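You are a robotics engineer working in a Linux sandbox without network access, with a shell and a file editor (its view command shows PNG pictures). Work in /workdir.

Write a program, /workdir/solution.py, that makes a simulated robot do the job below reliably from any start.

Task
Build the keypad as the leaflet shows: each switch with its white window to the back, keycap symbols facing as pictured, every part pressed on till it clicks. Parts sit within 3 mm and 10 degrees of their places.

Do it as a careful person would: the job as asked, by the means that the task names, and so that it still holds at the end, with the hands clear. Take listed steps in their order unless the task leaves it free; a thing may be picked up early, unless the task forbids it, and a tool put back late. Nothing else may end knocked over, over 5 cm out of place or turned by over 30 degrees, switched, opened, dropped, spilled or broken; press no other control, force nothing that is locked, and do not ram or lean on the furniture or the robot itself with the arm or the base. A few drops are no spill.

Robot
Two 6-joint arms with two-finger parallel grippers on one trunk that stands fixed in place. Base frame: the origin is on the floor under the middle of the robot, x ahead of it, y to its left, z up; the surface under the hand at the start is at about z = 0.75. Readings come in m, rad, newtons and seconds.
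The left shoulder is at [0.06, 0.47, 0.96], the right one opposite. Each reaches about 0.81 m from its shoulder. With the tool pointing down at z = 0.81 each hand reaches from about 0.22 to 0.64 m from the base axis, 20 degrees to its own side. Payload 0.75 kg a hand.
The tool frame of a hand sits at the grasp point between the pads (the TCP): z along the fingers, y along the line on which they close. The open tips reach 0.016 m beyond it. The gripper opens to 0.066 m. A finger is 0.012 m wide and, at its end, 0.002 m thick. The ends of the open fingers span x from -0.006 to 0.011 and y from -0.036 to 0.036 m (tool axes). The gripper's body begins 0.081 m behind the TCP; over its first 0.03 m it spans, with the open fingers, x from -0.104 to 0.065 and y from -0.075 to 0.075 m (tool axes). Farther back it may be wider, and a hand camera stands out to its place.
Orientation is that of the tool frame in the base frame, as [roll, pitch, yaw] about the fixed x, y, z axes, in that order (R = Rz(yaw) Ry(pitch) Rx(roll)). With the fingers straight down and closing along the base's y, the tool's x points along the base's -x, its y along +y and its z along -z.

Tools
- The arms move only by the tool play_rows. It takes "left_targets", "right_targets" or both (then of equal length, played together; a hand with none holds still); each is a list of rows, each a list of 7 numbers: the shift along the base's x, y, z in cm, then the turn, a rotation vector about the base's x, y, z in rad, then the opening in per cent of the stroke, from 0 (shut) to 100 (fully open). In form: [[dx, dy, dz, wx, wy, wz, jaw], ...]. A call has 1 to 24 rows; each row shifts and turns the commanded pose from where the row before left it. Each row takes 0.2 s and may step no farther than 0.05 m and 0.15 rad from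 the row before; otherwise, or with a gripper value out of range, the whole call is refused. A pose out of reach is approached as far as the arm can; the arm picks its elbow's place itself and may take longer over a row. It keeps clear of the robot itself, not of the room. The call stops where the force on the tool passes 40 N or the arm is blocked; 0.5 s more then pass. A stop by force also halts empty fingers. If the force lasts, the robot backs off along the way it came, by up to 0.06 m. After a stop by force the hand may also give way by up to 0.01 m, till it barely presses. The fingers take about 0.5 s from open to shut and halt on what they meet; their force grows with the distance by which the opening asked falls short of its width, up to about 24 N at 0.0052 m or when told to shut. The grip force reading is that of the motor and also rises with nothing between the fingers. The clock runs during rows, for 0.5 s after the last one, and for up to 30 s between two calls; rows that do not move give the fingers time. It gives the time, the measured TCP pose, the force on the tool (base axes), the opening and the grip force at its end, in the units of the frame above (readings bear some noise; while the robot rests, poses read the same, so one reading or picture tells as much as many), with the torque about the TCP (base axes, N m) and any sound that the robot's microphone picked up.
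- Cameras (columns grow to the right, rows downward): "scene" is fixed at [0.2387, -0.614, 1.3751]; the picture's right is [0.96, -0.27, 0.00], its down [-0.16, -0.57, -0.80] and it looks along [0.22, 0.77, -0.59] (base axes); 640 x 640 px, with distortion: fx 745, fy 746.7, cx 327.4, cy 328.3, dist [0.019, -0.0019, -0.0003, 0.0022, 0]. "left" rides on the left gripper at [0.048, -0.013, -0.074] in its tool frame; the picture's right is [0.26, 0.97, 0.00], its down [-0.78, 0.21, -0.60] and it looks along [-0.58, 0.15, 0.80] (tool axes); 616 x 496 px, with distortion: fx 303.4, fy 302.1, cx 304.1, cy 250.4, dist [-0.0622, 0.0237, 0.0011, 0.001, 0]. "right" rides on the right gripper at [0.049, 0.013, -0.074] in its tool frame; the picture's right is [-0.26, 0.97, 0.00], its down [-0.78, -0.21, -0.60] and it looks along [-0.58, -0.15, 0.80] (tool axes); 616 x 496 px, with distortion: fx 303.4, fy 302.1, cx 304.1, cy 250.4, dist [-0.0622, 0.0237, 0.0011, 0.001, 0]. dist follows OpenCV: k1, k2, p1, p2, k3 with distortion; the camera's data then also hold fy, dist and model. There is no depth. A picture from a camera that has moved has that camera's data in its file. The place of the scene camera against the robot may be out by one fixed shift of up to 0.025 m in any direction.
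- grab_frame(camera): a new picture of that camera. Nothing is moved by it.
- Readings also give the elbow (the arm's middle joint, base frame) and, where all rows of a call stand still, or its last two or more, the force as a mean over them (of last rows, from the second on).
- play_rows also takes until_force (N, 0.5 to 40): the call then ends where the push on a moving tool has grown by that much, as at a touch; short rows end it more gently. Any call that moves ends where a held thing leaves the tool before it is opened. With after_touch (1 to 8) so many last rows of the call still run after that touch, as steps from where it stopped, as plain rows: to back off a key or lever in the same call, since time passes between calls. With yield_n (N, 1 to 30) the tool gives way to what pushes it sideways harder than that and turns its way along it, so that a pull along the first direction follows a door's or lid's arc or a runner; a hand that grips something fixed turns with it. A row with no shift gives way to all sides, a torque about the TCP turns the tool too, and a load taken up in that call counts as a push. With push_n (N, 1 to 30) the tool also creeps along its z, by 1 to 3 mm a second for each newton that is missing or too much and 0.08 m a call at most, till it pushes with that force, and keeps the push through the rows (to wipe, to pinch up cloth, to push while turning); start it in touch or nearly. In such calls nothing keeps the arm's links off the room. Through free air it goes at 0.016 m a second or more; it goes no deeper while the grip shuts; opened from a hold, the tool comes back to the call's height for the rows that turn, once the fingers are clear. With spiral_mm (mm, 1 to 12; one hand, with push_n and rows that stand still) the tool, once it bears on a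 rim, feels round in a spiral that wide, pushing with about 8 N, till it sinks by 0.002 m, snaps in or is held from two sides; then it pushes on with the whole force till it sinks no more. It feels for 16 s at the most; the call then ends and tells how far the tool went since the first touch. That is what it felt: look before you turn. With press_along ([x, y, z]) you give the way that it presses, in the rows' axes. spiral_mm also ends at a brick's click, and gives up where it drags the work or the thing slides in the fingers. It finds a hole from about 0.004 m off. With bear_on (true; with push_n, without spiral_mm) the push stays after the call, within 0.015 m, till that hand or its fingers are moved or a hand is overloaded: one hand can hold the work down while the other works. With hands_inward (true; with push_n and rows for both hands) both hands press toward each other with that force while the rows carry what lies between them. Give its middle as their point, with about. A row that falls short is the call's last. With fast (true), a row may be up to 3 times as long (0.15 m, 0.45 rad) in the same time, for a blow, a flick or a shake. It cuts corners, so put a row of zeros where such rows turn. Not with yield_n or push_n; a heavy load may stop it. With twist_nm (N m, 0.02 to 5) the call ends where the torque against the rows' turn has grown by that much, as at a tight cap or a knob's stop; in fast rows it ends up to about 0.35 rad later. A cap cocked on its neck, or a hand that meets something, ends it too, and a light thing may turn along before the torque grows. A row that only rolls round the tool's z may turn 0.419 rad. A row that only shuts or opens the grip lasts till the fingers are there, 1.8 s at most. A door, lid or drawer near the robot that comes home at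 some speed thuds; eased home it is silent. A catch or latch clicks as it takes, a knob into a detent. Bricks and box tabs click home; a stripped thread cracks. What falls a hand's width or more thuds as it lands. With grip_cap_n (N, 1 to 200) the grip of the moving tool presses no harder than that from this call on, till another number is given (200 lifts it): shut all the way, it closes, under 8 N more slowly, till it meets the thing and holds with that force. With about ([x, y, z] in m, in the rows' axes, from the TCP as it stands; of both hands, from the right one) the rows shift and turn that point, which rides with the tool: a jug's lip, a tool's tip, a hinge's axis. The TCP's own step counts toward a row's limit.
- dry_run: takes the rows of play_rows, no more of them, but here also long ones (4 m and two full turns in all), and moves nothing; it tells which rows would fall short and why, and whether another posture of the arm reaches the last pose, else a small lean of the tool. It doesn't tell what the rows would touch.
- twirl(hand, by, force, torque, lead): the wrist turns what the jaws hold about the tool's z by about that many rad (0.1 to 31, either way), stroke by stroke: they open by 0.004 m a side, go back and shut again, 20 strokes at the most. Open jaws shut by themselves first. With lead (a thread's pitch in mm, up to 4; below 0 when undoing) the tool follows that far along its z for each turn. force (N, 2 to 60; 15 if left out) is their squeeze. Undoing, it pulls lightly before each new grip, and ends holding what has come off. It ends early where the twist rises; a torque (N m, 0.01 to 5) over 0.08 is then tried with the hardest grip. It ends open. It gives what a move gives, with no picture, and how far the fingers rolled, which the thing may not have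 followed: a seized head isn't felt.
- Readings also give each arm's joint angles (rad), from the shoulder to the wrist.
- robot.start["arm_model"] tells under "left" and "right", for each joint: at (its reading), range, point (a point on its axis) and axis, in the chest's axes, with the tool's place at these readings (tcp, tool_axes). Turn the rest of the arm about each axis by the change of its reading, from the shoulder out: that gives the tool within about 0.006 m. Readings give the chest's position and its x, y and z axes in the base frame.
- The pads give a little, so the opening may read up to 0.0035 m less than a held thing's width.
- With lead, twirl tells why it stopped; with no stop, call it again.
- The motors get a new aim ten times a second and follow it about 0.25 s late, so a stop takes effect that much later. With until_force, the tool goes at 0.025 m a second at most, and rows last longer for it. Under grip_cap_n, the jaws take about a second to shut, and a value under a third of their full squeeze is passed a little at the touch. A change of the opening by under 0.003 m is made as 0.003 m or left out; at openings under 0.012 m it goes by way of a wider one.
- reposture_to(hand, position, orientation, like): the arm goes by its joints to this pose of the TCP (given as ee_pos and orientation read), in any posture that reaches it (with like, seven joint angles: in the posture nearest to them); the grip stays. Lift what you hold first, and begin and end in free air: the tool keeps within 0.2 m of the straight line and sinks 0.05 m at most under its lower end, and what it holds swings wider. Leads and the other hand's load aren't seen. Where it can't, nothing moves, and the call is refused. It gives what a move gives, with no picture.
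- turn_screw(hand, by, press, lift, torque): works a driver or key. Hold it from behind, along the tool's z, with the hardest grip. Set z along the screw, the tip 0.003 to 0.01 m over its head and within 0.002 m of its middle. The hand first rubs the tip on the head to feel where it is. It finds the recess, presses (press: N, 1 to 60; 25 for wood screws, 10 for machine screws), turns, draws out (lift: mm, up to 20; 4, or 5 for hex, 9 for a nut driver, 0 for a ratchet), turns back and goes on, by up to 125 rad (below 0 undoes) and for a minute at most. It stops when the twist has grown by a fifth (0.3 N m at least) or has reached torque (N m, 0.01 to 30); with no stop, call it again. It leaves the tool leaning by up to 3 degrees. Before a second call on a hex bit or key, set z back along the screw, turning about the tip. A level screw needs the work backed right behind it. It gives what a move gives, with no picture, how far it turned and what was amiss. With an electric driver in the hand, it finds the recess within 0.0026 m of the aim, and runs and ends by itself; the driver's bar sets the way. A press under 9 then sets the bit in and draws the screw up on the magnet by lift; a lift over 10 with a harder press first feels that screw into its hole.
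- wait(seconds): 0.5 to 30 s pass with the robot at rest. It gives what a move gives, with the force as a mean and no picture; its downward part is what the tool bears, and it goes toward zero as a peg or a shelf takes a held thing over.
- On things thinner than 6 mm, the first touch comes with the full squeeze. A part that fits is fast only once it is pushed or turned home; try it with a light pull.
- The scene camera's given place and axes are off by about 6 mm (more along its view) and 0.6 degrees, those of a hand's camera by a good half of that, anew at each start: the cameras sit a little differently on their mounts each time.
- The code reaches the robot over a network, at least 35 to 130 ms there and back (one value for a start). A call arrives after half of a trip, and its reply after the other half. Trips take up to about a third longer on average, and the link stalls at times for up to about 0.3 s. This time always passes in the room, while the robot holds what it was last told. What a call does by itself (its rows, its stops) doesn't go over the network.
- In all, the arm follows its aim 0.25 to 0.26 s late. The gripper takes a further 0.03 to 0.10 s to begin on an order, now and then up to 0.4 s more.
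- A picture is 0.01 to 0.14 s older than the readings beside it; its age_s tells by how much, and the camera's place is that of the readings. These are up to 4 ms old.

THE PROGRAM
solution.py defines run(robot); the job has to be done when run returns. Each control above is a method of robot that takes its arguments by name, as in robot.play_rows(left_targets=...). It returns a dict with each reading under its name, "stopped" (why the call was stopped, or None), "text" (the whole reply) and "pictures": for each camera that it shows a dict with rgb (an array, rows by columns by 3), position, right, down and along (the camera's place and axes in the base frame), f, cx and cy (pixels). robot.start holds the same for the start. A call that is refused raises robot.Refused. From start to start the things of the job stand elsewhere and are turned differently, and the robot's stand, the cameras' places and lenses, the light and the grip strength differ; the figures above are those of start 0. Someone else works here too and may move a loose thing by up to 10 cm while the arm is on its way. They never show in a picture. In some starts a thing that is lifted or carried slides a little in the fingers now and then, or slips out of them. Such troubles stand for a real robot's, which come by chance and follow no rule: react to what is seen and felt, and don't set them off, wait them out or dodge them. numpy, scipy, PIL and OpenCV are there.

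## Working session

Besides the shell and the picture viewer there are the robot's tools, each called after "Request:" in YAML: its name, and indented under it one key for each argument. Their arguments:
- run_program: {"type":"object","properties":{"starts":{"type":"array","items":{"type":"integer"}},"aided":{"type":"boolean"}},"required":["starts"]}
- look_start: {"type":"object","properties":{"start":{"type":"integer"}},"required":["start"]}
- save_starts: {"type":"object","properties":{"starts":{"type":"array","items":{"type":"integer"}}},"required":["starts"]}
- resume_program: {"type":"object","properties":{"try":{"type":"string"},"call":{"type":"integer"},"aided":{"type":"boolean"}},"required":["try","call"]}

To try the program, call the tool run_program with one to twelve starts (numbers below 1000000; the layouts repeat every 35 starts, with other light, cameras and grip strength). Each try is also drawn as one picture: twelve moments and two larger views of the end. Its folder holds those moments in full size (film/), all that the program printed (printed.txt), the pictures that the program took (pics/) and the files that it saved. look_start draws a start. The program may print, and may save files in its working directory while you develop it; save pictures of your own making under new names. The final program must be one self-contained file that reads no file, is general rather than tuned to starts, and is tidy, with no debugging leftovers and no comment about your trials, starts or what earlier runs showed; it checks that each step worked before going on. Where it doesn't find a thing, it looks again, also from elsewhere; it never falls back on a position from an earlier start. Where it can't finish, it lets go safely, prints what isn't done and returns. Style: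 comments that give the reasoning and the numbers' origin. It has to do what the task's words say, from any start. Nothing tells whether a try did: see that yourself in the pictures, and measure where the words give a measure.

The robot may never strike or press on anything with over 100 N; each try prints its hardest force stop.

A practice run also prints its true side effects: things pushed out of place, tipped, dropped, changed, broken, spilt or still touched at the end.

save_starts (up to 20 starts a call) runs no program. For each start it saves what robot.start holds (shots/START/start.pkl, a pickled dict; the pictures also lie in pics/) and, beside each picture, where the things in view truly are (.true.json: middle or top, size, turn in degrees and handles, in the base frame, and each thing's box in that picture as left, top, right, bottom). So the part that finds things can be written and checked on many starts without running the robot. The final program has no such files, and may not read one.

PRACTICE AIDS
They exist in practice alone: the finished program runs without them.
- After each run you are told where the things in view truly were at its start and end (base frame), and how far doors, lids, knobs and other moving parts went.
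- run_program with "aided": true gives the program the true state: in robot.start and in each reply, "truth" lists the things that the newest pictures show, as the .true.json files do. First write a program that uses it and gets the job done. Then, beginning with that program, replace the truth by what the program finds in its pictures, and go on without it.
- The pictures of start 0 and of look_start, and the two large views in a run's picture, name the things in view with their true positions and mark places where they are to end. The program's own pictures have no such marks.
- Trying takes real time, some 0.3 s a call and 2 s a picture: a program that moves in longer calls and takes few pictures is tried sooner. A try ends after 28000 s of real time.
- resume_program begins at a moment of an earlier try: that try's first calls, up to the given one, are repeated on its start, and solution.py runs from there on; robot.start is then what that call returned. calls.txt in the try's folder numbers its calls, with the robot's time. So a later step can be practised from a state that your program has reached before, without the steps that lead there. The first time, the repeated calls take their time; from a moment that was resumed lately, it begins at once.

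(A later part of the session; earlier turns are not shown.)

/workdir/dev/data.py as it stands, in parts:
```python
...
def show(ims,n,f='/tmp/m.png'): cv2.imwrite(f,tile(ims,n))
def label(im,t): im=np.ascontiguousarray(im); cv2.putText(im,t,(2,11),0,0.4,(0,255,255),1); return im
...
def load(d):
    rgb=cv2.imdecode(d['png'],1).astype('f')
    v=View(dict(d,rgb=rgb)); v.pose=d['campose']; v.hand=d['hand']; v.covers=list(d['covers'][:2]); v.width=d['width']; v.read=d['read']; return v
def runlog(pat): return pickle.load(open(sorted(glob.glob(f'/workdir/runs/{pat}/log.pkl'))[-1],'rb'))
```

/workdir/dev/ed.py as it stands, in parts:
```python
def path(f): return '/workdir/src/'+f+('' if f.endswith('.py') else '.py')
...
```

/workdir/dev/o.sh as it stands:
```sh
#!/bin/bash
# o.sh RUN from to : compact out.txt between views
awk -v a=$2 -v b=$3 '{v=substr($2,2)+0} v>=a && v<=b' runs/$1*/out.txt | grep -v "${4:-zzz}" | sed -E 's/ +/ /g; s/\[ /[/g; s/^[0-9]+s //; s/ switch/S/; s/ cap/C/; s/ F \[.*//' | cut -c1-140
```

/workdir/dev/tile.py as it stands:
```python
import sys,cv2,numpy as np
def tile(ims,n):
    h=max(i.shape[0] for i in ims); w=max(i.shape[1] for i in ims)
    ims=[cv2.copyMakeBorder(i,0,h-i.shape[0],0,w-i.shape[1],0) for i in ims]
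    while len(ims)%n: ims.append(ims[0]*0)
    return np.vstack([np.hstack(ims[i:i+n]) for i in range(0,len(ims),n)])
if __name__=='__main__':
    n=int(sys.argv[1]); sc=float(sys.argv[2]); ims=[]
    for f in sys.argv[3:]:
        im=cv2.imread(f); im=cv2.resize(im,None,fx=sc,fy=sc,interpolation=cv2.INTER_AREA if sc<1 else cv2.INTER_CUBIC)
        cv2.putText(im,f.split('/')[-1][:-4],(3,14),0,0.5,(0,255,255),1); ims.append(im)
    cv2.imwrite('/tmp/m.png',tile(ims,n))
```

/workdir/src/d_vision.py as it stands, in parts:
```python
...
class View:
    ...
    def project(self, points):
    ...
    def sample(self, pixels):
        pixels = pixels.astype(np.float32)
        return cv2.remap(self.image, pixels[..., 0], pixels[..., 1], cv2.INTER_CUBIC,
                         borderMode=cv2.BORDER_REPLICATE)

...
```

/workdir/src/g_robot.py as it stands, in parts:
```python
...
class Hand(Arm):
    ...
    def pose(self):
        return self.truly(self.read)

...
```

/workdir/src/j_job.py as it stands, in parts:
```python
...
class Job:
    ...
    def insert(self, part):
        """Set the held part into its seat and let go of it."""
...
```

Request:
run_program:
  starts: [43,40,62,38,44]
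  aided: true

```text
start 43: the program ran to its end; ended at 696 s after 373 calls; force stops 0; side effects: none; picture: runs/033_start43/film.png
truly, at the start (base frame, m): keypad case middle [0.482, 0.019, 0.767], turned -56.0 degrees; blue key switch middle [0.46, -0.089, 0.759], turned 22.0 degrees; orange key switch middle [0.336, 0.247, 0.759], turned -166.0 degrees; purple key switch middle [0.47, 0.257, 0.758], turned -15.0 degrees; yellow keycap middle [0.508, -0.159, 0.764], turned 62.0 degrees; green keycap middle [0.372, -0.092, 0.755], turned -93.0 degrees; red keycap middle [0.497, -0.246, 0.755], turned -167.0 degrees; volume knob middle [0.548, -0.085, 0.758], turned 118.0 degrees; keycap rack middle [0.449, -0.17, 0.755], turned -90.0 degrees; switch rack middle [0.482, 0.196, 0.755], turned -95.0 degrees; preamp valve middle [0.527, -0.353, 0.789], turned -90.0 degrees; preamp valve middle [0.527, -0.405, 0.789], turned -90.0 degrees; power valve middle [0.599, -0.353, 0.8], turned -90.0 degrees; valve rack middle [0.527, -0.405, 0.76], turned -90.0 degrees; rectifier valve middle [0.599, -0.405, 0.804], turned -90.0 degrees; preamp valve middle [0.527, -0.457, 0.789], turned -90.0 degrees
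truly, at the end (base frame, m): keypad case middle [0.284, -0.117, 0.767], turned -75.0 degrees; blue key switch middle [0.274, -0.08, 0.773], turned -75.0 degrees; orange key switch middle [0.279, -0.099, 0.773], turned -75.0 degrees; purple key switch middle [0.329, -0.019, 0.759], turned -122.0 degrees; yellow keycap middle [0.508, -0.159, 0.764], turned 62.0 degrees; green keycap middle [0.372, -0.092, 0.755], turned -93.0 degrees; red keycap middle [0.497, -0.246, 0.755], turned -167.0 degrees; volume knob middle [0.548, -0.085, 0.758], turned 118.0 degrees; pilot lamp lens middle [0.457, -0.457, 0.778], turned -90.0 degrees; fuse cap middle [0.457, -0.405, 0.78], turned -90.0 degrees; preamp valve middle [0.527, -0.457, 0.789], turned -90.0 degrees; fuse middle [0.457, -0.353, 0.77], turned -90.0 degrees; pedalboard middle [0.52, 0.62, 0.797], turned -90.0 degrees; preamp valve middle [0.527, -0.405, 0.789], turned -90.0 degrees; preamp valve middle [0.527, -0.353, 0.789], turned -90.0 degrees; valve rack middle [0.527, -0.405, 0.76], turned -90.0 degrees
Setback: a finger lands on something beside the purple switch
Setback: a finger lands on something beside the purple switch
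Setback: a finger lands on something beside the purple switch
Setback: a finger lands on something beside the purple switch
Setback: the fingers do not get to the purple switch
Setback: the fingers do not get to the purple switch
Setback: the purple switch was not gripped
Setback: the purple switch has slid up between the fingers
Not done: purple switch, yellow cap, green cap, red cap, knob

start 40: the program ran to its end; ended at 641 s after 527 calls; force stops 0; side effects: none; picture: runs/033_start40/film.png
truly, at the start (base frame, m): keypad case middle [0.491, -0.114, 0.767], turned -17.0 degrees; blue key switch middle [0.4, 0.135, 0.759], turned 17.0 degrees; orange key switch middle [0.618, -0.082, 0.759], turned 81.0 degrees; purple key switch middle [0.36, -0.139, 0.759], turned 100.0 degrees; yellow keycap middle [0.338, -0.102, 0.755], turned 36.0 degrees; green keycap middle [0.29, -0.01, 0.755], turned -145.0 degrees; red keycap middle [0.51, -0.038, 0.755], turned -178.0 degrees; volume knob middle [0.35, -0.229, 0.758], turned -2.0 degrees; switch rack middle [0.499, 0.05, 0.755], turned -90.0 degrees; keycap rack middle [0.499, -0.27, 0.755], turned -90.0 degrees; yellow power lead middle [0.333, 0.347, 0.752]; red patch lead middle [0.435, 0.347, 0.754]; fuse middle [0.507, -0.453, 0.77], turned -90.0 degrees; preamp valve middle [0.577, -0.453, 0.789], turned -90.0 degrees; jack plug middle [0.405, 0.439, 0.757], turned 0.0 degrees; power valve middle [0.649, -0.453, 0.8], turned -90.0 degrees
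truly, at the end (base frame, m): keypad case middle [0.343, -0.071, 0.767], turned 77.0 degrees; blue key switch middle [0.334, -0.109, 0.773], turned 78.0 degrees; purple key switch middle [0.343, -0.071, 0.773], turned 77.0 degrees; yellow keycap middle [0.334, -0.109, 0.784], turned 77.0 degrees; volume knob middle [0.351, -0.036, 0.782], turned 5.0 degrees; power plug middle [0.363, 0.462, 0.755], turned 0.0 degrees; jack plug middle [0.405, 0.439, 0.757], turned 0.0 degrees; yellow power lead middle [0.333, 0.347, 0.752]; fuse cap middle [0.507, -0.505, 0.78], turned -90.0 degrees; jack plug middle [0.465, 0.439, 0.757], turned 0.0 degrees; pilot lamp lens middle [0.507, -0.557, 0.778], turned -90.0 degrees; fuse middle [0.507, -0.453, 0.77], turned -90.0 degrees; red patch lead middle [0.435, 0.347, 0.754]; pedalboard middle [0.57, 0.52, 0.797], turned -90.0 degrees; preamp valve middle [0.577, -0.505, 0.789], turned -90.0 degrees; preamp valve middle [0.577, -0.453, 0.789], turned -90.0 degrees
Setback: a finger lands on something beside the case
Setback: the knob has turned in the fingers
The keypad is built.

start 62: the program ran to its end; ended at 864 s after 565 calls; force stops 0; side effects: none; picture: runs/033_start62/film.png
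truly, at the start (base frame, m): keypad case middle [0.507, -0.224, 0.767], turned 9.0 degrees; blue key switch middle [0.365, -0.038, 0.759], turned 13.0 degrees; orange key switch middle [0.322, 0.144, 0.759], turned 85.0 degrees; purple key switch middle [0.471, 0.112, 0.759], turned -34.0 degrees; yellow keycap middle [0.639, -0.122, 0.755], turned 158.0 degrees; green keycap middle [0.449, 0.049, 0.755], turned 48.0 degrees; red keycap middle [0.412, 0.102, 0.755], turned 38.0 degrees; volume knob middle [0.447, -0.028, 0.758], turned -44.0 degrees; fuse middle [0.457, -0.303, 0.77], turned -90.0 degrees; fuse cap middle [0.457, -0.355, 0.78], turned -90.0 degrees; preamp valve middle [0.527, -0.303, 0.789], turned -90.0 degrees; keycap rack middle [0.449, -0.12, 0.755], turned -90.0 degrees; preamp valve middle [0.527, -0.355, 0.789], turned -90.0 degrees; pilot lamp lens middle [0.457, -0.407, 0.778], turned -90.0 degrees; power valve middle [0.599, -0.303, 0.8], turned -90.0 degrees; preamp valve middle [0.527, -0.407, 0.789], turned -90.0 degrees
truly, at the end (base frame, m): keypad case middle [0.507, -0.224, 0.767], turned 9.0 degrees; blue key switch middle [0.469, -0.23, 0.773], turned 8.0 degrees; orange key switch middle [0.488, -0.227, 0.773], turned 8.0 degrees; purple key switch middle [0.507, -0.224, 0.773], turned 8.0 degrees; yellow keycap middle [0.262, -0.105, 0.755], turned 152.0 degrees; green keycap middle [0.449, 0.049, 0.755], turned 48.0 degrees; red keycap middle [0.412, 0.102, 0.755], turned 38.0 degrees; volume knob middle [0.447, -0.028, 0.758], turned -44.0 degrees; yellow power lead middle [0.283, 0.497, 0.752]; red patch lead middle [0.385, 0.497, 0.754]; pilot lamp lens middle [0.457, -0.407, 0.778], turned -90.0 degrees; fuse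 cap middle [0.457, -0.355, 0.78], turned -90.0 degrees; preamp valve middle [0.527, -0.407, 0.789], turned -90.0 degrees; amplifier chassis middle [0.517, -0.64, 0.815], turned -90.0 degrees; fuse middle [0.457, -0.303, 0.77], turned -90.0 degrees; preamp valve middle [0.527, -0.355, 0.789], turned -90.0 degrees
Setback: the orange switch is no longer there
Setback: the yellow cap was not gripped
Setback: stopped in row 2 (right hand): the held thing left the tool; the commanded pose is now the measured one
Setback: stopped in row 14 (right hand): the held thing left the tool; the commanded pose is now the measured one
Setback: the yellow cap is no longer there
Setback: a finger lands on something beside the yellow cap
Setback: a finger lands on something beside the yellow cap
Setback: the yellow cap does not come to hand
Setback: the yellow cap does not come to hand
Not done: yellow cap, green cap, red cap, knob

start 38: the program ran to its end; ended at 868 s after 599 calls; force stops 1, the hardest at 46 N; side effects: none; picture: runs/033_start38/film.png
truly, at the start (base frame, m): keypad case middle [0.43, 0.06, 0.767], turned 125.0 degrees; blue key switch middle [0.274, 0.317, 0.759], turned -54.0 degrees; orange key switch middle [0.296, 0.163, 0.759], turned 126.0 degrees; purple key switch middle [0.509, 0.263, 0.759], turned -46.0 degrees; yellow keycap middle [0.469, -0.146, 0.755], turned 144.0 degrees; green keycap middle [0.512, 0.111, 0.755], turned 172.0 degrees; red keycap middle [0.305, 0.043, 0.755], turned 108.0 degrees; volume knob middle [0.408, 0.156, 0.758], turned 39.0 degrees; switch rack middle [0.399, 0.25, 0.755], turned -90.0 degrees; keycap rack middle [0.399, -0.07, 0.755], turned -90.0 degrees; fuse middle [0.407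, -0.253, 0.77], turned -90.0 degrees; leaflet middle [0.653, 0.122, 0.883], turned -86.0 degrees; fuse cap middle [0.407, -0.305, 0.78], turned -90.0 degrees; preamp valve middle [0.477, -0.253, 0.789], turned -90.0 degrees; preamp valve middle [0.477, -0.305, 0.789], turned -90.0 degrees; pilot lamp lens middle [0.407, -0.357, 0.778], turned -90.0 degrees
truly, at the end (base frame, m): keypad case middle [0.319, 0.112, 0.767], turned 78.0 degrees; yellow keycap middle [0.311, 0.075, 0.784], turned 78.0 degrees; green keycap middle [0.315, 0.093, 0.784], turned 78.0 degrees; red keycap middle [0.319, 0.112, 0.784], turned 78.0 degrees; volume knob middle [0.403, 0.383, 0.761], turned 36.0 degrees; pilot lamp lens middle [0.407, -0.357, 0.778], turned -90.0 degrees; amplifier chassis middle [0.467, -0.59, 0.815], turned -90.0 degrees; preamp valve middle [0.477, -0.357, 0.789], turned -90.0 degrees; fuse cap middle [0.407, -0.305, 0.78], turned -90.0 degrees; preamp valve middle [0.477, -0.305, 0.789], turned -90.0 degrees; pedalboard middle [0.47, 0.72, 0.797], turned -90.0 degrees; power valve middle [0.549, -0.357, 0.8], turned -90.0 degrees; fuse middle [0.407, -0.253, 0.77], turned -90.0 degrees; valve rack middle [0.477, -0.305, 0.76], turned -90.0 degrees; switch rack middle [0.397, 0.246, 0.755], turned -92.0 degrees; preamp valve middle [0.477, -0.253, 0.789], turned -90.0 degrees
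Setback: the case is no longer there
Setback: stopped in row 3 (left hand): the force on the tool passed its limit at 46 N (the readings are from after the stop); the commanded pose is now the measured one
Setback: the knob is not home
Setback: the knob was not gripped
Setback: the knob was not gripped
Setback: the knob is no longer there
Setback: stopped in row 3 (left hand): the held thing left the tool; the commanded pose is now the measured one
Setback: the knob is no longer there
Setback: the knob is no longer there
Setback: the knob is no longer there
Not done: knob

start 44: the program ran to its end; ended at 1356 s after 894 calls; force stops 1, the hardest at 40 N; side effects: none; picture: runs/033_start44/film.png
truly, at the start (base frame, m): keypad case middle [0.509, 0.14, 0.767], turned -90.0 degrees; blue key switch middle [0.589, 0.007, 0.759], turned 91.0 degrees; orange key switch middle [0.578, 0.194, 0.759], turned -173.0 degrees; purple key switch middle [0.616, 0.058, 0.759], turned -38.0 degrees; yellow keycap middle [0.389, 0.106, 0.755], turned 157.0 degrees; green keycap middle [0.609, 0.114, 0.755], turned 125.0 degrees; red keycap middle [0.386, -0.068, 0.76], turned 48.0 degrees; volume knob middle [0.604, -0.073, 0.758], turned 93.0 degrees; amplifier chassis middle [0.567, -0.54, 0.815], turned -90.0 degrees; switch rack middle [0.499, 0.3, 0.755], turned -90.0 degrees; fittings rack middle [0.577, -0.825, 0.758], turned -90.0 degrees; keycap rack middle [0.451, -0.006, 0.755], turned -83.0 degrees; pilot lamp lens middle [0.507, -0.307, 0.778], turned -90.0 degrees
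truly, at the end (base frame, m): keypad case middle [0.325, 0.175, 0.767], turned 87.0 degrees; blue key switch middle [0.323, 0.137, 0.773], turned 87.0 degrees; orange key switch middle [0.324, 0.156, 0.773], turned 87.0 degrees; purple key switch middle [0.325, 0.175, 0.773], turned 87.0 degrees; yellow keycap middle [0.387, 0.251, 0.755], turned 57.0 degrees; green keycap middle [0.609, 0.114, 0.755], turned 125.0 degrees; red keycap middle [0.386, -0.068, 0.76], turned 48.0 degrees; volume knob middle [0.604, -0.073, 0.758], turned 93.0 degrees; red patch lead middle [0.435, 0.597, 0.754]; amplifier chassis middle [0.567, -0.54, 0.815], turned -90.0 degrees; pilot lamp lens middle [0.507, -0.307, 0.778], turned -90.0 degrees; switch rack middle [0.499, 0.3, 0.755], turned -90.0 degrees; fuse cap middle [0.507, -0.255, 0.78], turned -90.0 degrees; preamp valve middle [0.577, -0.307, 0.789], turned -90.0 degrees; pedalboard middle [0.57, 0.77, 0.797], turned -90.0 degrees; preamp valve middle [0.577, -0.255, 0.789], turned -90.0 degrees
Setback: the case is no longer there
Setback: the case is no longer there
Setback: the blue switch is no longer there
Setback: the blue switch has slid up between the fingers
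Setback: stopped in row 3 (left hand): the held thing left the tool; the commanded pose is now the measured one
Setback: a finger lands on something beside the purple switch
Setback: the case is no longer there
Setback: the purple switch has slid up between the fingers
Setback: the yellow cap does not come to hand
Setback: the yellow cap does not come to hand
Setback: stopped in row 1 (left hand): the force on the tool passed its limit at 40 N (the readings are from after the stop); the commanded pose is now the measured one
Setback: stopped in row 4 (left hand): the held thing left the tool; the commanded pose is now the measured one
Setback: the yellow cap does not get down to the table
Setback: stopped in row 4 (left hand): the held thing left the tool; the commanded pose is now the measured one
Setback: the yellow cap was not gripped
Setback: the yellow cap does not come to hand
Not done: yellow cap, green cap, red cap, knob
```

```bash
cd /workdir; sort -k4 -n /tmp/mem.txt | tail -1; cat > dev/k.sh <<'EOF'
#!/bin/bash
# k.sh RUN from to : key lines only
bash dev/o.sh $1 ${2:-0} ${3:-999} "landed\|gauge\|track case\|in hand\|spot case\|press\|calibrated${4:+\\|$4}" | sed -E 's/ \(the readings.*//; s/; the commanded.*//; s/stopped in row [0-9]+ \([a-z]+ hand\): //'
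EOF
bash dev/k.sh 033_start43 34 999 | head -75
```

```text
16:07:37 Mem: 3984 2317 1491 13 405 1666 0.49
v37 inspect orangeS 1.56 [0.2 -0.3 2.2] [-0.4 0.5 0.3] TRUE [0.3 -0.2 2. ] y0 T0
v38 inspect orangeS 1.6 [0. -0.1 0.6] [-0.9 1. 0.8] TRUE [0.3 -0.2 1. ] y0 T0
v38 SEATED orangeS TRUE [0.3 -0.2 1. ] y0 T0
v40 spot purpleS 0.95 [472.8 259.6 763.3] y-14 T98 ERR [2.8 2.6 5.3] y1 T79
v41 spot purpleS 1.61 [475.1 257.1 759.7] y169 T97 ERR [5.1 0.1 1.7] y-176 T79
v41 ferry purpleS 7.5 left y168/l-35 -> [260. 20. 750.] y-150/l50
v42 track purpleS 1.28 [482.3 257.8 756.9] y167 T98 ERR [12.3 0.8 -1.1] y-178 T79
v43 track purpleS 1.38 [481.1 258.6 756.1] y167 T95 ERR [11.1 1.6 -1.9] y-178 T79
v43 SETBACK a finger lands on something beside the purpleS
v45 spot purpleS 1.31 [471.7 258.9 764.5] y-13 T96 ERR [1.7 1.9 6.5] y2 T79
v46 spot purpleS 1.65 [473.6 258.9 755.5] y-13 T97 ERR [3.6 1.9 -2.5] y2 T79
v46 ferry purpleS 9.8 left y168/l-35 -> [250. 10. 750.] y-150/l50
v47 track purpleS 1.37 [482.3 257.6 756.7] y-14 T95 ERR [12.3 0.6 -1.3] y1 T79
v48 track purpleS 1.48 [480.5 258.2 756.7] y-14 T90 ERR [10.5 1.2 -1.3] y1 T79
v48 SETBACK a finger lands on something beside the purpleS
v50 spot purpleS 1.19 [471.4 258.1 764.5] y-13 T97 ERR [1.4 1.1 6.5] y2 T79
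v51 spot purpleS 1.65 [473.2 257.7 754.9] y-13 T98 ERR [3.2 0.7 -3.1] y2 T79
v51 ferry purpleS 12.1 left y3/l42 -> [250. 10. 750.] y-0/l-35
v52 track purpleS 1.56 [482.7 257.1 763.8] y-15 T85 ERR [12.7 0.1 5.8] y-0 T79
v53 track purpleS 1.51 [480.8 256.9 762.7] y-16 T83 ERR [10.8 -0.1 4.7] y-1 T79
v53 SETBACK a finger lands on something beside the purpleS
v55 spot purpleS 1.18 [474.1 258.3 761.6] y71 T99 ERR [4.1 1.3 3.6] y86 T79
v56 spot purpleS 1.91 [475.7 257.8 760.3] y78 T97 ERR [5.7 0.8 2.3] y93 T79
v56 ferry purpleS 13.4 left y168/l-35 -> [250. 10. 750.] y-150/l50
v57 track purpleS 1.24 [482.1 258.1 757.2] y167 T99 ERR [12.1 1.1 -0.8] y-178 T79
v58 track purpleS 1.44 [481.3 258.6 757.9] y76 T95 ERR [11.3 1.6 -0.1] y91 T79
v58 SETBACK a finger lands on something beside the purpleS
v60 spot purpleS 1.2 [471.9 259.4 764.8] y-12 T98 ERR [1.9 2.4 6.8] y3 T79
v61 spot purpleS 1.77 [475.1 257.7 759.7] y80 T97 ERR [5.1 0.7 1.7] y95 T79
v61 ferry purpleS 14.8 left y5/l50 -> [250. 10. 750.] y-0/l-35
v62 track purpleS 1.2 [473.8 251.9 768.9] y-30 T92 ERR [3.8 -5.1 10.9] y-15 T79
v63 track purpleS 1.07 [474.2 251.9 767.2] y-28 T91 ERR [4.2 -5.1 9.2] y-13 T79
v63 SETBACK the fingers do not get to the purpleS
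v65 spot purpleS 1.13 [472.9 259.3 764. ] y-14 T97 ERR [2.9 2.3 6. ] y1 T79
v66 spot purpleS 1.76 [475.9 257.8 761.2] y-12 T98 ERR [5.9 0.8 3.2] y3 T79
v66 ferry purpleS 16.6 left y154/l-27 -> [250. -0. 750.] y-150/l50
v67 track purpleS 1.27 [473.5 257.2 759.7] y171 T98 ERR [3.5 0.2 1.7] y-174 T79
v68 track purpleS 1.37 [473.6 258.3 760.6] y169 T97 ERR [3.6 1.3 2.6] y-176 T79
v68 SETBACK the fingers do not get to the purpleS
v70 spot purpleS 1.12 [472. 259.2 764.3] y-19 T97 ERR [2. 2.2 6.3] y-4 T79
v71 spot purpleS 1.65 [475.5 257.8 760.4] y-12 T98 ERR [5.5 0.8 2.4] y3 T79
v71 ferry purpleS 17.3 left y126/l-27 -> [250. -0. 750.] y-150/l50
v72 track purpleS 1.26 [470.2 252.4 766. ] y-110 T97 ERR [0.2 -4.6 8. ] y-95 T79
v73 track purpleS 1.22 [470.8 252. 769.9] y-100 T96 ERR [0.8 -5. 11.9] y-85 T79
v73 gripped purpleS 0.0 [-0.3 0.4 0.6]
v73 SETBACK the purpleS was not gripped
v75 spot purpleS 1.16 [476.1 304. 758.2] y89 T101 ERR [3.1 2. 0.2] y-92 T101
v76 spot purpleS 0.0 none
v77 spot purpleS 2.29 [473.5 303.7 754.4] y92 T100 ERR [0.5 1.7 -3.6] y-89 T101
v77 ferry purpleS 3.0 left y-179/l-35 -> [250. -0. 750.] y-150/l50
v78 track purpleS 1.63 [484.6 302.9 757.2] y3 T102 ERR [11.6 0.9 -0.8] y-178 T101
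v79 track purpleS 1.94 [483.4 303.5 758.9] y4 T105 ERR [10.4 1.5 0.9] y-177 T101
v79 gripped purpleS 14.7 [-1.4 -0.4 1.5]
v79 set down purpleS [-0.7 0.1 -2.6] [-6.2 8.7 5. ] 19.15
v80 spot purpleS 1.47 [262.1 11. 756.1] y31 T28 ERR [6.1 6. -1.9] y-2 T33
v80 ferry purpleS 1.1 right y-58/l-0 -> [330. -220. 750.] y30/l-27
v81 track purpleS 1.56 [253.9 10.6 759.5] y35 T31 ERR [-2.1 5.6 1.5] y2 T33
v82 track purpleS 1.52 [254. 10.8 757.9] y35 T31 ERR [-2. 5.8 -0.1] y2 T33
v82 gripped purpleS 14.5 [-0.4 -0.8 0.3]
v82 set down purpleS [0.6 1.2 -1.4] [0.2 0.1 3.7] 3.66
v83 spot purpleS 1.58 [328.2 -217.4 760.9] y121 T24 ERR [-1.8 6.6 1.9] y1 T25
v84 track purpleS 1.68 [324.3 -223.3 753.5] y120 T25 ERR [-5.7 0.7 -5.5] y-0 T25
v85 track purpleS 1.65 [325. -222.2 753.2] y120 T26 ERR [-5. 1.8 -5.8] y0 T25
v85 gripped purpleS 14.5 [1.3 -1.3 2. ]
v91 SETBACK the purpleS has slid up between the fingers
v92 set down purpleS [0.2 -1.7 -0.7] [-5.5 -11.2 6.3] 8.7
v92 MB 444
```

```bash
cd /workdir && python dev/ov.py 033_start43 5 75 40 41 43 53 63 68 73 77 79 85; awk '/ v41 ferry/,/ v43 SETBACK/' runs/033_start43/trace.txt | sed -E 's/ +/ /g; s/\[ /[/g' | cut -c1-110 | grep '#'; grep level runs/033_start43/out.txt;  bash dev/o.sh 033_start43 86 91 "track case\|landed"
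```

```text
 # l 8 [-55.2 1.2 -67.6] -> [462. 260.7 791.3] F [1.6 -0.6 3.6] w 42.8 aim-q [5.3 -16.3 13.3 -0.6 -4. 4.3] 
 # l 3 [18.9 -1.1 -21.5] -> [473.2 258.8 766.3] F [-5.4 3.2 3.4] w 42.8 aim-q [-6.6 -11.1 -16.5 -1.8 1.5 5.1] 
 # l 3 [8.1 -0.7 -12. ] -> [484. 254. 764.4] F [-11.4 5.3 16.9] w 30.4 aim-q [-8.1 10.7 -14.1 -6.3 2.8 15.2] 
44s v10 level right [2.7 2.5 0. ] 0.03
58s v11 level left [-2.4 -3.   0. ] 1.22
99s v15 level right [2.8 2.1 0. ] 1.03
v86 in hand purpleS 1.43 [0.2 -1.3 -2. ] [-6.9 0. ]
v86 gauge [0.8 -1.5 44.6] [-3.2 0.5 -0.8] TRUE [2.3 -2.7 48. ] y-1 T6
v87 in hand purpleS 1.37 [0.7 -1.1 -2.7] [-7.8 0.8]
v87 gauge [0.6 -0.2 12.2] [1. -1. -0.4] TRUE [1.9 -0.5 15. ] y0 T3
v88 in hand purpleS 1.42 [0.9 -0.9 -3.1] [-9. 1.7]
v88 gauge [0.1 0.4 4.8] [-1.3 -1.8 0.4] TRUE [0.9 -0.3 8. ] y0 T3
v89 in hand purpleS 1.4 [0.8 -0.9 -3.2] [-9.3 -0.1]
v89 gauge [-0.6 -0.2 10.7] [-0.3 1.6 0.4] TRUE [0.7 -1.2 13. ] y0 T2
v90 in hand purpleS 1.4 [1.1 -0.8 -4. ] [-7.5 -0.9]
v90 gauge [2.3 1.6 5.9] [1.1 2.2 -0.2] TRUE [3.4 1.2 8. ] y0 T3
v91 in hand purpleS 1.48 [1.6 -0.4 -5.3] [-8.9 -0.6]
v91 SETBACK the purpleS has slid up between the fingers
```

View /tmp/m.png

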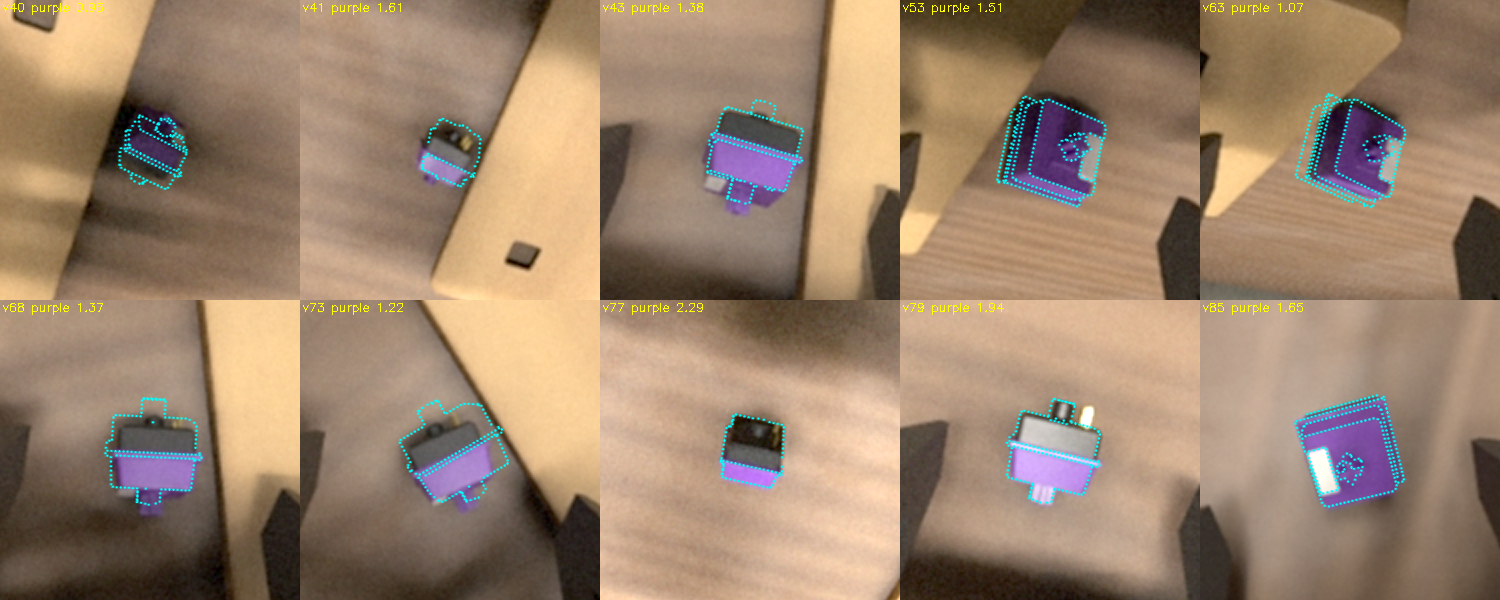

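```bash
cd /workdir && grep "level\|builder" runs/033_start62/out.txt | cut -c1-70; bash dev/k.sh 033_start62 48 999 "track" | cut -c1-100 | head -90
```

```text
45s v10 level right [3.8 0.8 0. ] 1.75
58s v11 level left [0.4 1.  0. ] -7.41
58s v11 builder [10.1  8.8]
v48 inspect purpleS 1.5 [0.1 -0. 1.1] [-0.3 -1.1 -0.2] TRUE [-0.1 0. 2. ] y-1 T0
v49 inspect purpleS 1.6 [-0.2 -0. -0.1] [0. 0.3 -0.6] TRUE [-0.1 0. 1. ] y-1 T0
v49 SEATED purpleS TRUE [-0.1 0. 1. ] y-1 T0
v51 spot yellowC 1.62 [640.9 -119.1 758.7] y155 T1 ERR [1.9 2.9 3.7] y-3 T0
v51 ferry yellowC 1.4 right y50/l35 -> [330. -160. 750.] y-0/l35
v53 gripped yellowC 0.0 [-0.6 -1. 0.8]
v53 SETBACK the yellowC was not gripped
v55 spot yellowC 1.5 [650.9 -109.9 758.5] y150 T0 ERR [1.9 4.1 3.5] y-4 T0
v55 ferry yellowC 3.9 right y45/l35 -> [330. -160. 750.] y-0/l35
v57 gripped yellowC 16.8 [-1. -0.2 -2. ]
v57 set down yellowC [-0.6 -1.7 2.4] [-6.4 -10. 15.7] 0.9
v58 spot yellowC 1.47 [341.2 -169.7 757. ] y84 T0 ERR [-0.8 5.3 2. ] y-1 T0
v58 ferry yellowC 1.6 right y174/l-0 -> [310. -60. 750.] y60/l-0
v60 gripped yellowC 16.2 [-0.3 -0.8 0.5]
v60 set down yellowC [1.1 1.3 -0.2] [-1.3 -1.2 4.6] 1.71
v61 spot yellowC 1.67 [311.5 -57.9 755.3] y-30 T0 ERR [-0.5 6.1 0.3] y-2 T0
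v61 ferry yellowC 2.0 right y45/l-0 -> [310. -110. 750.] y60/l-0
v63 gripped yellowC 16.8 [-0.6 -0.5 -0.4]
v63 set down yellowC [-0.3 -1.3 -0.5] [-4.7 -7.8 6.7] 0.96
v64 spot yellowC 1.65 [310.1 -109.3 755.8] y-31 T0 ERR [0.1 5.7 0.8] y-2 T0
v64 ferry yellowC 1.2 right y-136/l-0 -> [300. -170. 750.] y60/l-0
v66 gripped yellowC 16.8 [0.6 -0.3 -0.3]
v66 set down yellowC [1.6 1.2 1.3] [0.4 -0.2 12.1] 1.52
v67 spot yellowC 1.69 [299.6 -172.7 756.1] y150 T1 ERR [-0.4 5.3 1.1] y-1 T0
v67 ferry yellowC 2.2 right y45/l-0 -> [330. -70. 750.] y60/l-0
v69 SETBACK the held thing left the tool
v71 spot yellowC 1.61 [308.7 -165.7 756.3] y136 T0 ERR [-0.3 5.3 1.3] y-2 T0
v71 ferry yellowC 3.5 right y136/l42 -> [330. -80. 750.] y120/l42
v73 gripped yellowC 16.8 [0. -0.6 0.2]
v73 set down yellowC [1.5 1.2 -0.7] [1.4 0.2 3.4] 0.51
v74 spot yellowC 1.7 [336.7 -71.5 755.1] y123 T0 ERR [-0.3 6.5 0.1] y-2 T0
v76 gripped yellowC 16.7 [-0.2 0.3 0.1]
v76 SETBACK the held thing left the tool
v78 spot yellowC 1.6 [471.6 -185.6 757.8] y-3 T180 ERR [0.6 4.4 2.8] y159 T180
v78 ferry yellowC 12.6 right y105/l-35 -> [270. -0. 750.] y120/l50
v80 gripped yellowC 17.0 [0. 0.7 0.9]
v80 set down yellowC [0.2 -0.2 -1.7] [-4.1 -5.4 5.6] 94.99
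v81 spot yellowC 1.68 [283.4 22.5 755.1] y-46 T180 ERR [0.4 5.5 0.1] y109 T180
v81 ferry yellowC 11.3 right y98/l42 -> [260. -140. 750.] y30/l-35
v83 SETBACK the yellowC is no longer there
v85 spot yellowC 1.68 [282.8 23.1 754.3] y86 T180 ERR [-0.2 6.1 -0.7] y-119 T180
v85 ferry yellowC 13.0 right y128/l50 -> [260. -140. 750.] y30/l-35
v87 gripped yellowC 17.3 [2.6 -0.4 0.5]
v87 set down yellowC [-0.8 -0.3 -2.2] [-4.8 -5.8 3.7] 94.53
v88 spot yellowC 1.52 [258.9 -133.5 762.3] y-52 T112 ERR [-1.1 6.5 4.3] y175 T104
v88 ferry yellowC 3.1 right y27/l35 -> [330. -70. 750.] y-0/l-35
v90 SETBACK a finger lands on something beside the yellowC
v92 spot yellowC 1.49 [258.5 -133.7 761.4] y-52 T112 ERR [-1.5 6.3 3.4] y175 T104
v92 ferry yellowC 7.1 right y12/l35 -> [320. -60. 750.] y-0/l-35
v94 SETBACK a finger lands on something beside the yellowC
v96 spot yellowC 1.47 [258.1 -134. 760.3] y-140 T104 ERR [-1.9 6. 2.3] y87 T104
v96 ferry yellowC 7.8 right y-153/l-0 -> [330. -60. 750.] y-0/l42
v98 gripped yellowC 17.2 [0.7 -0.4 0.6]
v98 set down yellowC [0.8 1.6 1.4] [-4.8 -8.6 9.3] 61.99
v99 spot yellowC 1.37 [338.7 -65.9 755.5] y-89 T1 ERR [-1.3 5.1 0.5] y-3 T0
v99 ferry yellowC 0.7 right y1/l35 -> [310. -140. 750.] y-0/l35
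v101 gripped yellowC 16.8 [-0.8 0.7 0.7]
v101 set down yellowC [1.1 0.5 0.3] [-2.7 -5.4 7.3] 2.01
v102 spot yellowC 1.44 [318. -146.9 756.9] y-93 T0 ERR [-1. 5.1 1.9] y-1 T0
v102 ferry yellowC 3.2 right y-3/l-0 -> [300. -30. 750.] y60/l-0
v104 gripped yellowC 15.8 [1. 0.9 1.2]
v104 set down yellowC [-0.5 2. -0. ] [-2.4 -6. 4.8] 0.26
v105 spot yellowC 1.64 [299.6 -27.9 754.8] y-30 T0 ERR [-0.4 6.1 -0.2] y-2 T0
v105 ferry yellowC 1.7 right y-135/l-15 -> [330. -100. 750.] y60/l-15
v107 gripped yellowC 16.3 [1. 1.3 1.1]
v107 set down yellowC [1.1 0.2 -1.1] [0.3 0.5 3. ] 2.31
v108 spot yellowC 1.62 [327.8 -99.9 755.6] y148 T0 ERR [-0.2 6.1 0.6] y-2 T0
v108 ferry yellowC 2.2 right y43/l-15 -> [340. -180. 750.] y60/l-15
v110 gripped yellowC 17.0 [0.1 -0.7 0.2]
v110 set down yellowC [1.2 0.7 -0.2] [-3.8 -4.1 3.3] 1.65
v110 SETBACK the yellowC does not come to hand
v112 spot yellowC 1.63 [344.1 -172.3 756.7] y152 T0 ERR [0.1 5.7 1.7] y-2 T0
v112 ferry yellowC 3.3 right y47/l-15 -> [340. -50. 750.] y60/l-15
v114 gripped yellowC 16.8 [0.9 0.8 -0. ]
v114 set down yellowC [1. 2.7 0. ] [-3.2 -5.7 2.9] 1.93
v115 spot yellowC 1.67 [340.7 -43.3 755.2] y150 T0 ERR [-0.3 5.7 0.2] y-2 T0
v115 ferry yellowC 2.7 right y45/l-0 -> [340. -100. 750.] y60/l-0
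v117 gripped yellowC 16.8 [0.3 -0.4 -0.5]
v117 set down yellowC [0.1 0.3 -0.2] [-2. -3.2 8.2] 0.89
v118 spot yellowC 1.68 [339.6 -101.4 755.8] y150 T0 ERR [-0.4 5.6 0.8] y-3 T0
v118 ferry yellowC 2.4 right y60/l15 -> [340. -160. 750.] y60/l15
v120 gripped yellowC 16.8 [-0.2 -1. -0.3]
v120 set down yellowC [1.4 1.1 1.8] [-2.2 -4.4 10.1] 0.52
v121 spot yellowC 1.67 [344.9 -160.1 756.8] y150 T0 ERR [-0.1 5.9 1.8] y-2 T0
v121 ferry yellowC 2.8 right y45/l-27 -> [280. -160. 750.] y60/l-27
v123 gripped yellowC 17.2 [-0.1 -1. -0.3]
v123 set down yellowC [-0. -1. -1.6] [-3.6 -7.3 3. ] 1.1
v124 spot yellowC 1.58 [280.1 -152. 756.2] y143 T0 ERR [-0.9 6. 1.2] y-2 T0
v124 ferry yellowC 1.4 right y53/l-0 -> [260. -100. 750.] y60/l-0
v126 gripped yellowC 16.3 [-0. -0. 0.5]
```

```bash
cd /workdir && awk '/ v88 ferry/,/ v90 SETBACK/' runs/033_start62/trace.txt | sed -E 's/ +/ /g; s/\[ /[/g' | cut -c1-120; bash dev/k.sh 033_start38 0 999 | awk '/SEATED redC/{f=1} f' | cut -c1-100 | head -70
```

```text
588s v88 ferry yellow cap 3.1 right y27/l35 -> [330. -70. 750.] y-0/l-35
 # r 8 [-16.5 -0.9 -19.2] -> [242.9 -139. 801. ] F [1.6 3.5 0.5] w 45.1 aim-q [50.6 25.1 41.5 -289.2 61.9 362.3] 
591s v89 track yellow cap 1.3 [246.9 -127.1 760.3] y-53 T117 ERR [-13.1 12.9 2.3] y174 T104
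 # r 4 [-3.4 8.5 -35.1] -> [241.9 -141.3 799.9] F [-0.3 -1.3 2.5] w 45.1 aim-q [55.2 144.4 -19.9 -402.6 58.7 490.4] 
592s v90 track yellow cap 1.28 [248.4 -126.2 760. ] y-142 T122 ERR [-11.6 13.8 2. ] y85 T104
 # r 6 [-3.5 2.3 -0.7] -> [239. -139.2 802.1] F [0.3 -1.3 4.2] w 45.1 aim-q [45.5 140.7 -15.6 -402.8 52.5 508.6] 
 # r 9 [1.4 3.5 -11.4] -> [238.1 -141.2 802.3] F [-0.6 -2.9 3.4] w 33.0 aim-q [32.7 175.1 -24.8 -497.8 38.7 624.2] 
596s v90 SETBACK a finger lands on something beside the yellow cap
v105 SEATED redC TRUE [-0.1 0. 12. ] y1 T0
v107 spot knob 1.27 [409.2 153.1 758.7] y1 T0 ERR [1.2 -2.9 0.7] y-38 T0
v108 spot knob 1.36 [412.3 157.6 758.2] y-2 T0 ERR [4.3 1.6 0.2] y-41 T0
v109 track knob 1.42 [410.9 156. 753.1] y-5 T0 ERR [2.9 -0. -4.9] y-44 T0
v110 track knob 1.39 [411. 155.9 752.2] y-7 T0 ERR [3. -0.1 -5.8] y-46 T0
v110 gripped knob 20.8 [-0.4 -0.9 -0.3]
v117 inspect knob 0.44 [0.1 0.2 2.6] [-1.4 -1. -0.2] TRUE [13.5 -5.7 11. ] y-99 T90
v117 SETBACK the knob is not home
v118 ferry case 0.4 left y15/l-0 -> [320. 110. 750.] y-105/l-0
v120 gripped case 53.8 [0.5 -0.7 0.5]
v120 set down case [0.7 0.7 -0.9] [0.4 0. 0.6] 0.68
v121 level left [-4.2 -0.9 0. ] 2.8
v122 spot knob 0.0 none
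v123 spot knob 0.97 [461.5 314.5 762.8] y-17 T90 ERR [6.5 4.5 1.8] y81 T90
v124 spot knob 1.21 [458. 306. 755.4] y8 T46 ERR [3. -4. -5.6] y106 T90
v125 spot knob 1.32 [460.8 311.8 759.9] y12 T46 ERR [5.8 1.8 -1.1] y110 T90
v125 ferry knob 0.7 left y-100/l-0 -> [260. 10. 750.] y-120/l42
v126 track knob 1.01 [460.8 312. 760.1] y14 T48 ERR [5.8 2. -0.9] y112 T90
v127 track knob 0.91 [460.6 311.7 760.5] y12 T48 ERR [5.6 1.7 -0.5] y110 T90
v127 gripped knob 14.7 [-0.5 0.3 0.5]
v127 SETBACK the knob was not gripped
v129 spot knob 1.02 [458.6 311.5 757.5] y-3 T36 ERR [0.6 1.5 -3.5] y94 T90
v130 spot knob 1.22 [462.6 305.3 757.2] y-6 T42 ERR [4.6 -4.7 -3.8] y91 T90
v130 ferry knob 3.3 left y73/l-0 -> [420. 370. 750.] y60/l42
v131 track knob 1.27 [459.9 307.9 751.3] y-13 T43 ERR [1.9 -2.1 -9.7] y84 T90
v132 track knob 1.18 [459. 308.6 751.7] y-18 T43 ERR [1. -1.4 -9.3] y79 T90
v132 gripped knob 14.4 [0.9 0.4 3.2]
v132 SETBACK the knob was not gripped
v134 spot knob 1.44 [467.9 310. 749.9] y-14 T34 ERR [3.9 0. -11.1] y85 T90
v134 ferry knob 3.3 left y-133/l-0 -> [420. 360. 750.] y-30/l-27
v135 track knob 0.7 [464.5 302.3 751.8] y-16 T29 ERR [0.5 -7.7 -9.2] y83 T90
v135 SETBACK the knob is no longer there
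v137 spot knob 1.28 [463.7 308.3 748.3] y-14 T41 ERR [-0.3 -1.7 -12.7] y85 T90
v138 spot knob 1.28 [464.3 306.9 762. ] y-18 T40 ERR [0.3 -3.1 1. ] y81 T90
v138 ferry knob 4.9 left y-17/l-0 -> [420. 370. 750.] y60/l42
v139 track knob 1.04 [465.2 308.7 763.7] y-29 T35 ERR [1.2 -1.3 2.7] y70 T90
v140 track knob 1.13 [466.8 308.6 761.9] y-29 T37 ERR [2.8 -1.4 0.9] y70 T90
v140 gripped knob 20.5 [0.7 -0. 1.9]
v140 set down knob [1.6 1.4 3.9] [-8.6 2.8 20.2] 8.74
v141 spot knob 1.25 [415.3 376.6 763.4] y8 T47 ERR [2.3 -8.4 2.4] y34 T90
v142 spot knob 1.36 [420.2 384.9 760.6] y4 T47 ERR [7.2 -0.1 -0.4] y30 T90
v142 ferry knob 1.1 left y-154/l-0 -> [250. -0. 750.] y-120/l42
v143 track knob 1.09 [420.3 385. 762.2] y-0 T44 ERR [7.3 0. 1.2] y26 T90
v144 track knob 0.92 [420.3 385.7 762. ] y1 T44 ERR [7.3 0.7 1. ] y27 T90
v144 gripped knob 16.6 [-0.8 0.2 -0.5]
v144 SETBACK the held thing left the tool
v146 spot knob 1.25 [409.9 382.6 758.7] y3 T44 ERR [6.9 -0.4 -2.3] y-33 T90
v147 spot knob 1.08 [408.2 378.4 760.5] y-1 T41 ERR [5.2 -4.6 -0.5] y-37 T90
v148 track knob 0.5 [419.2 367.6 761.8] y-1 T44 ERR [16.2 -15.4 0.8] y-37 T90
v148 SETBACK the knob is no longer there
v150 spot knob 1.15 [413. 382.3 765. ] y-73 T90 ERR [10. -0.7 4. ] y-109 T90
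v151 spot knob 1.06 [409.8 383.7 759.3] y4 T45 ERR [6.8 0.7 -1.7] y-32 T90
v151 ferry knob 4.9 left y-163/l-35 -> [250. -0. 750.] y-120/l42
v152 track knob 0.74 [413. 368.5 767.1] y-70 T87 ERR [10. -14.5 6.1] y-106 T90
v152 SETBACK the knob is no longer there
v154 spot knob 1.2 [410.7 380. 759.3] y-7 T45 ERR [7.7 -3. -1.7] y-43 T90
v155 spot knob 1.09 [404.3 376.4 759.8] y-2 T50 ERR [1.3 -6.6 -1.2] y-38 T90
v155 ferry knob 0.9 left y-57/l-0 -> [260. -0. 750.] y30/l-35
v156 track knob 0.32 [407.4 378.9 762.5] y0 T42 ERR [4.4 -4.1 1.5] y-36 T90
v156 SETBACK the knob is no longer there
v156 MB 458
```

```bash
cd /workdir && bash dev/o.sh 033_start38 111 116 "track case\|landed" | cut -c1-90; python dev/ov.py 033_start38 6 62 107 110 112 114 123 124 127 132 138 142 150 155
```

```text
v111 in hand knob 1.37 [-0.4 0.3 -3.2] [-0.2 -0.4]
v111 gauge [-2.1 0.8 64. ] [-1.2 0.1 0.3] TRUE [0.4 -0.7 67. ] y-111 T0
v112 in hand knob 1.09 [-0. 0.4 -3.6] [0.1 -1. ]
v112 gauge [-2.8 1.2 27.8] [0.8 2.3 0.3] TRUE [-0.9 1.8 31. ] y-110 T1
v113 in hand knob 1.04 [0.3 0.3 -4.2] [-0.2 -0.7]
v113 gauge [2. -1.2 18.3] [-0.2 0.2 -0. ] TRUE [3.6 -0.6 21. ] y-110 T1
v114 in hand knob 1.03 [0.4 0.2 -4.3] [-0.1 -1.4]
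v114 gauge [0.8 0.3 25.9] [0.3 0.3 -0.2] TRUE [1.9 1. 28. ] y-111 T1
v115 in hand knob 1.03 [0.5 0.2 -4.3] [-0. -1.4]
v115 gauge [0.7 -0.6 18.4] [0. 0.5 0.1] TRUE [2.6 -0.3 21. ] y-110 T1
v115 press 14 [-2.1 -0.5 13.3] [410.1 370.4 778.6] []
v115 press 18 [-0.6 0.1 12.5] [409.2 370.1 775.1] []
v115 press 22 [1.2 -0.3 14.3] [408.6 370. 771.9] []
v115 press 26 [3.8 -2.7 21.1] [408.7 370.1 771.8] []
v116 in hand knob 0.67 [2.3 0. -6.5] [-0. 24.8]
v116 gauge [4.7 -0.7 13.3] [-0.3 -26.7 -0.2] TRUE [6.7 -0.5 21. ] y-98 T59
```

View /tmp/m.png

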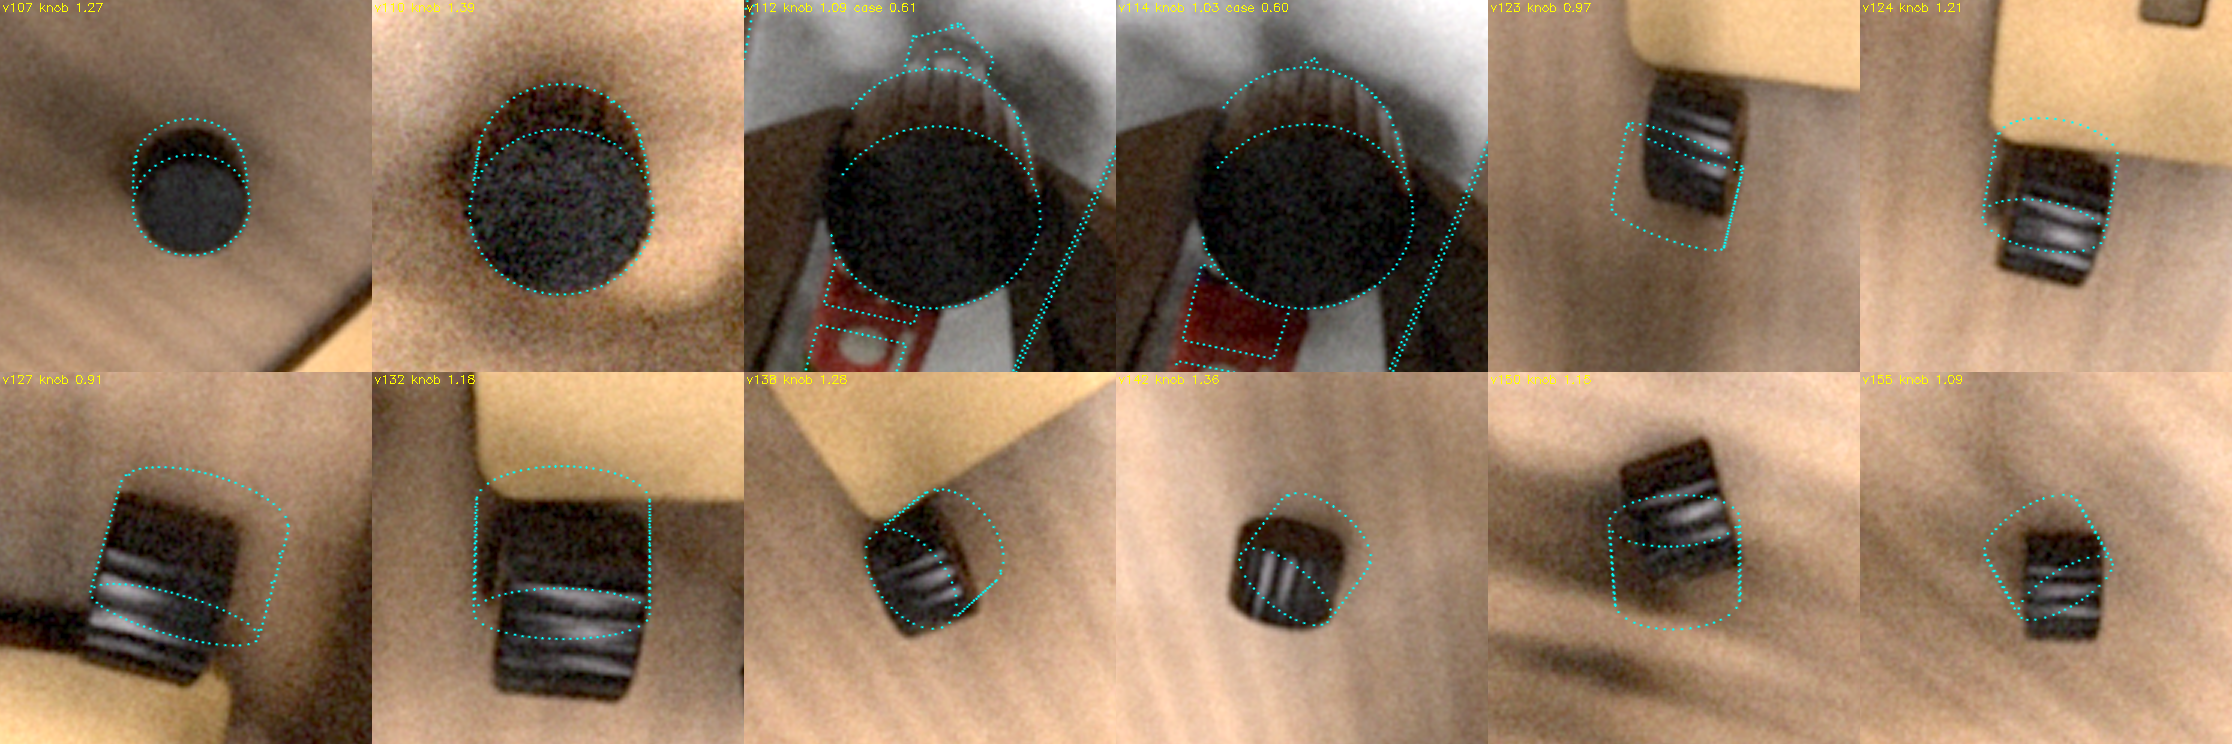

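```bash
cd /workdir && cat > /tmp/t.py <<'EOF'
import sys; sys.path.insert(0,'/workdir/dev')
from data import *
from j_job import *
ims=[]
for run,i in [('032_start70',166),('032_start71',99),('031_start47',93),('032_start55',199),('033_start38',139),('033_start38',152),('033_start38',144),('033_start38',117)]:
    d=runlog(run)[i]; v=load(d); c=np.array(d['truth']['knob']['centre']); n=[n for n in d['notes'] if n[1]=='knob' and n[3] is not None]
    u=v.project(n[0][3].p if n else c); h=17e-3*303/((c-v.pose.p)@v.pose.R[:,2])*1.25
    px=(u+np.stack(np.meshgrid(*[np.linspace(-h,h,440)]*2),-1)); im=v.sample(px).clip(0)
    ims.append(label((255*np.clip(im[...,::-1]/np.percentile(im,90),0,1)**.5).astype('uint8'),f'{run[-7:]} {i}'))
show(ims,4)
EOF
python /tmp/t.py
```

```text
(no output)
```

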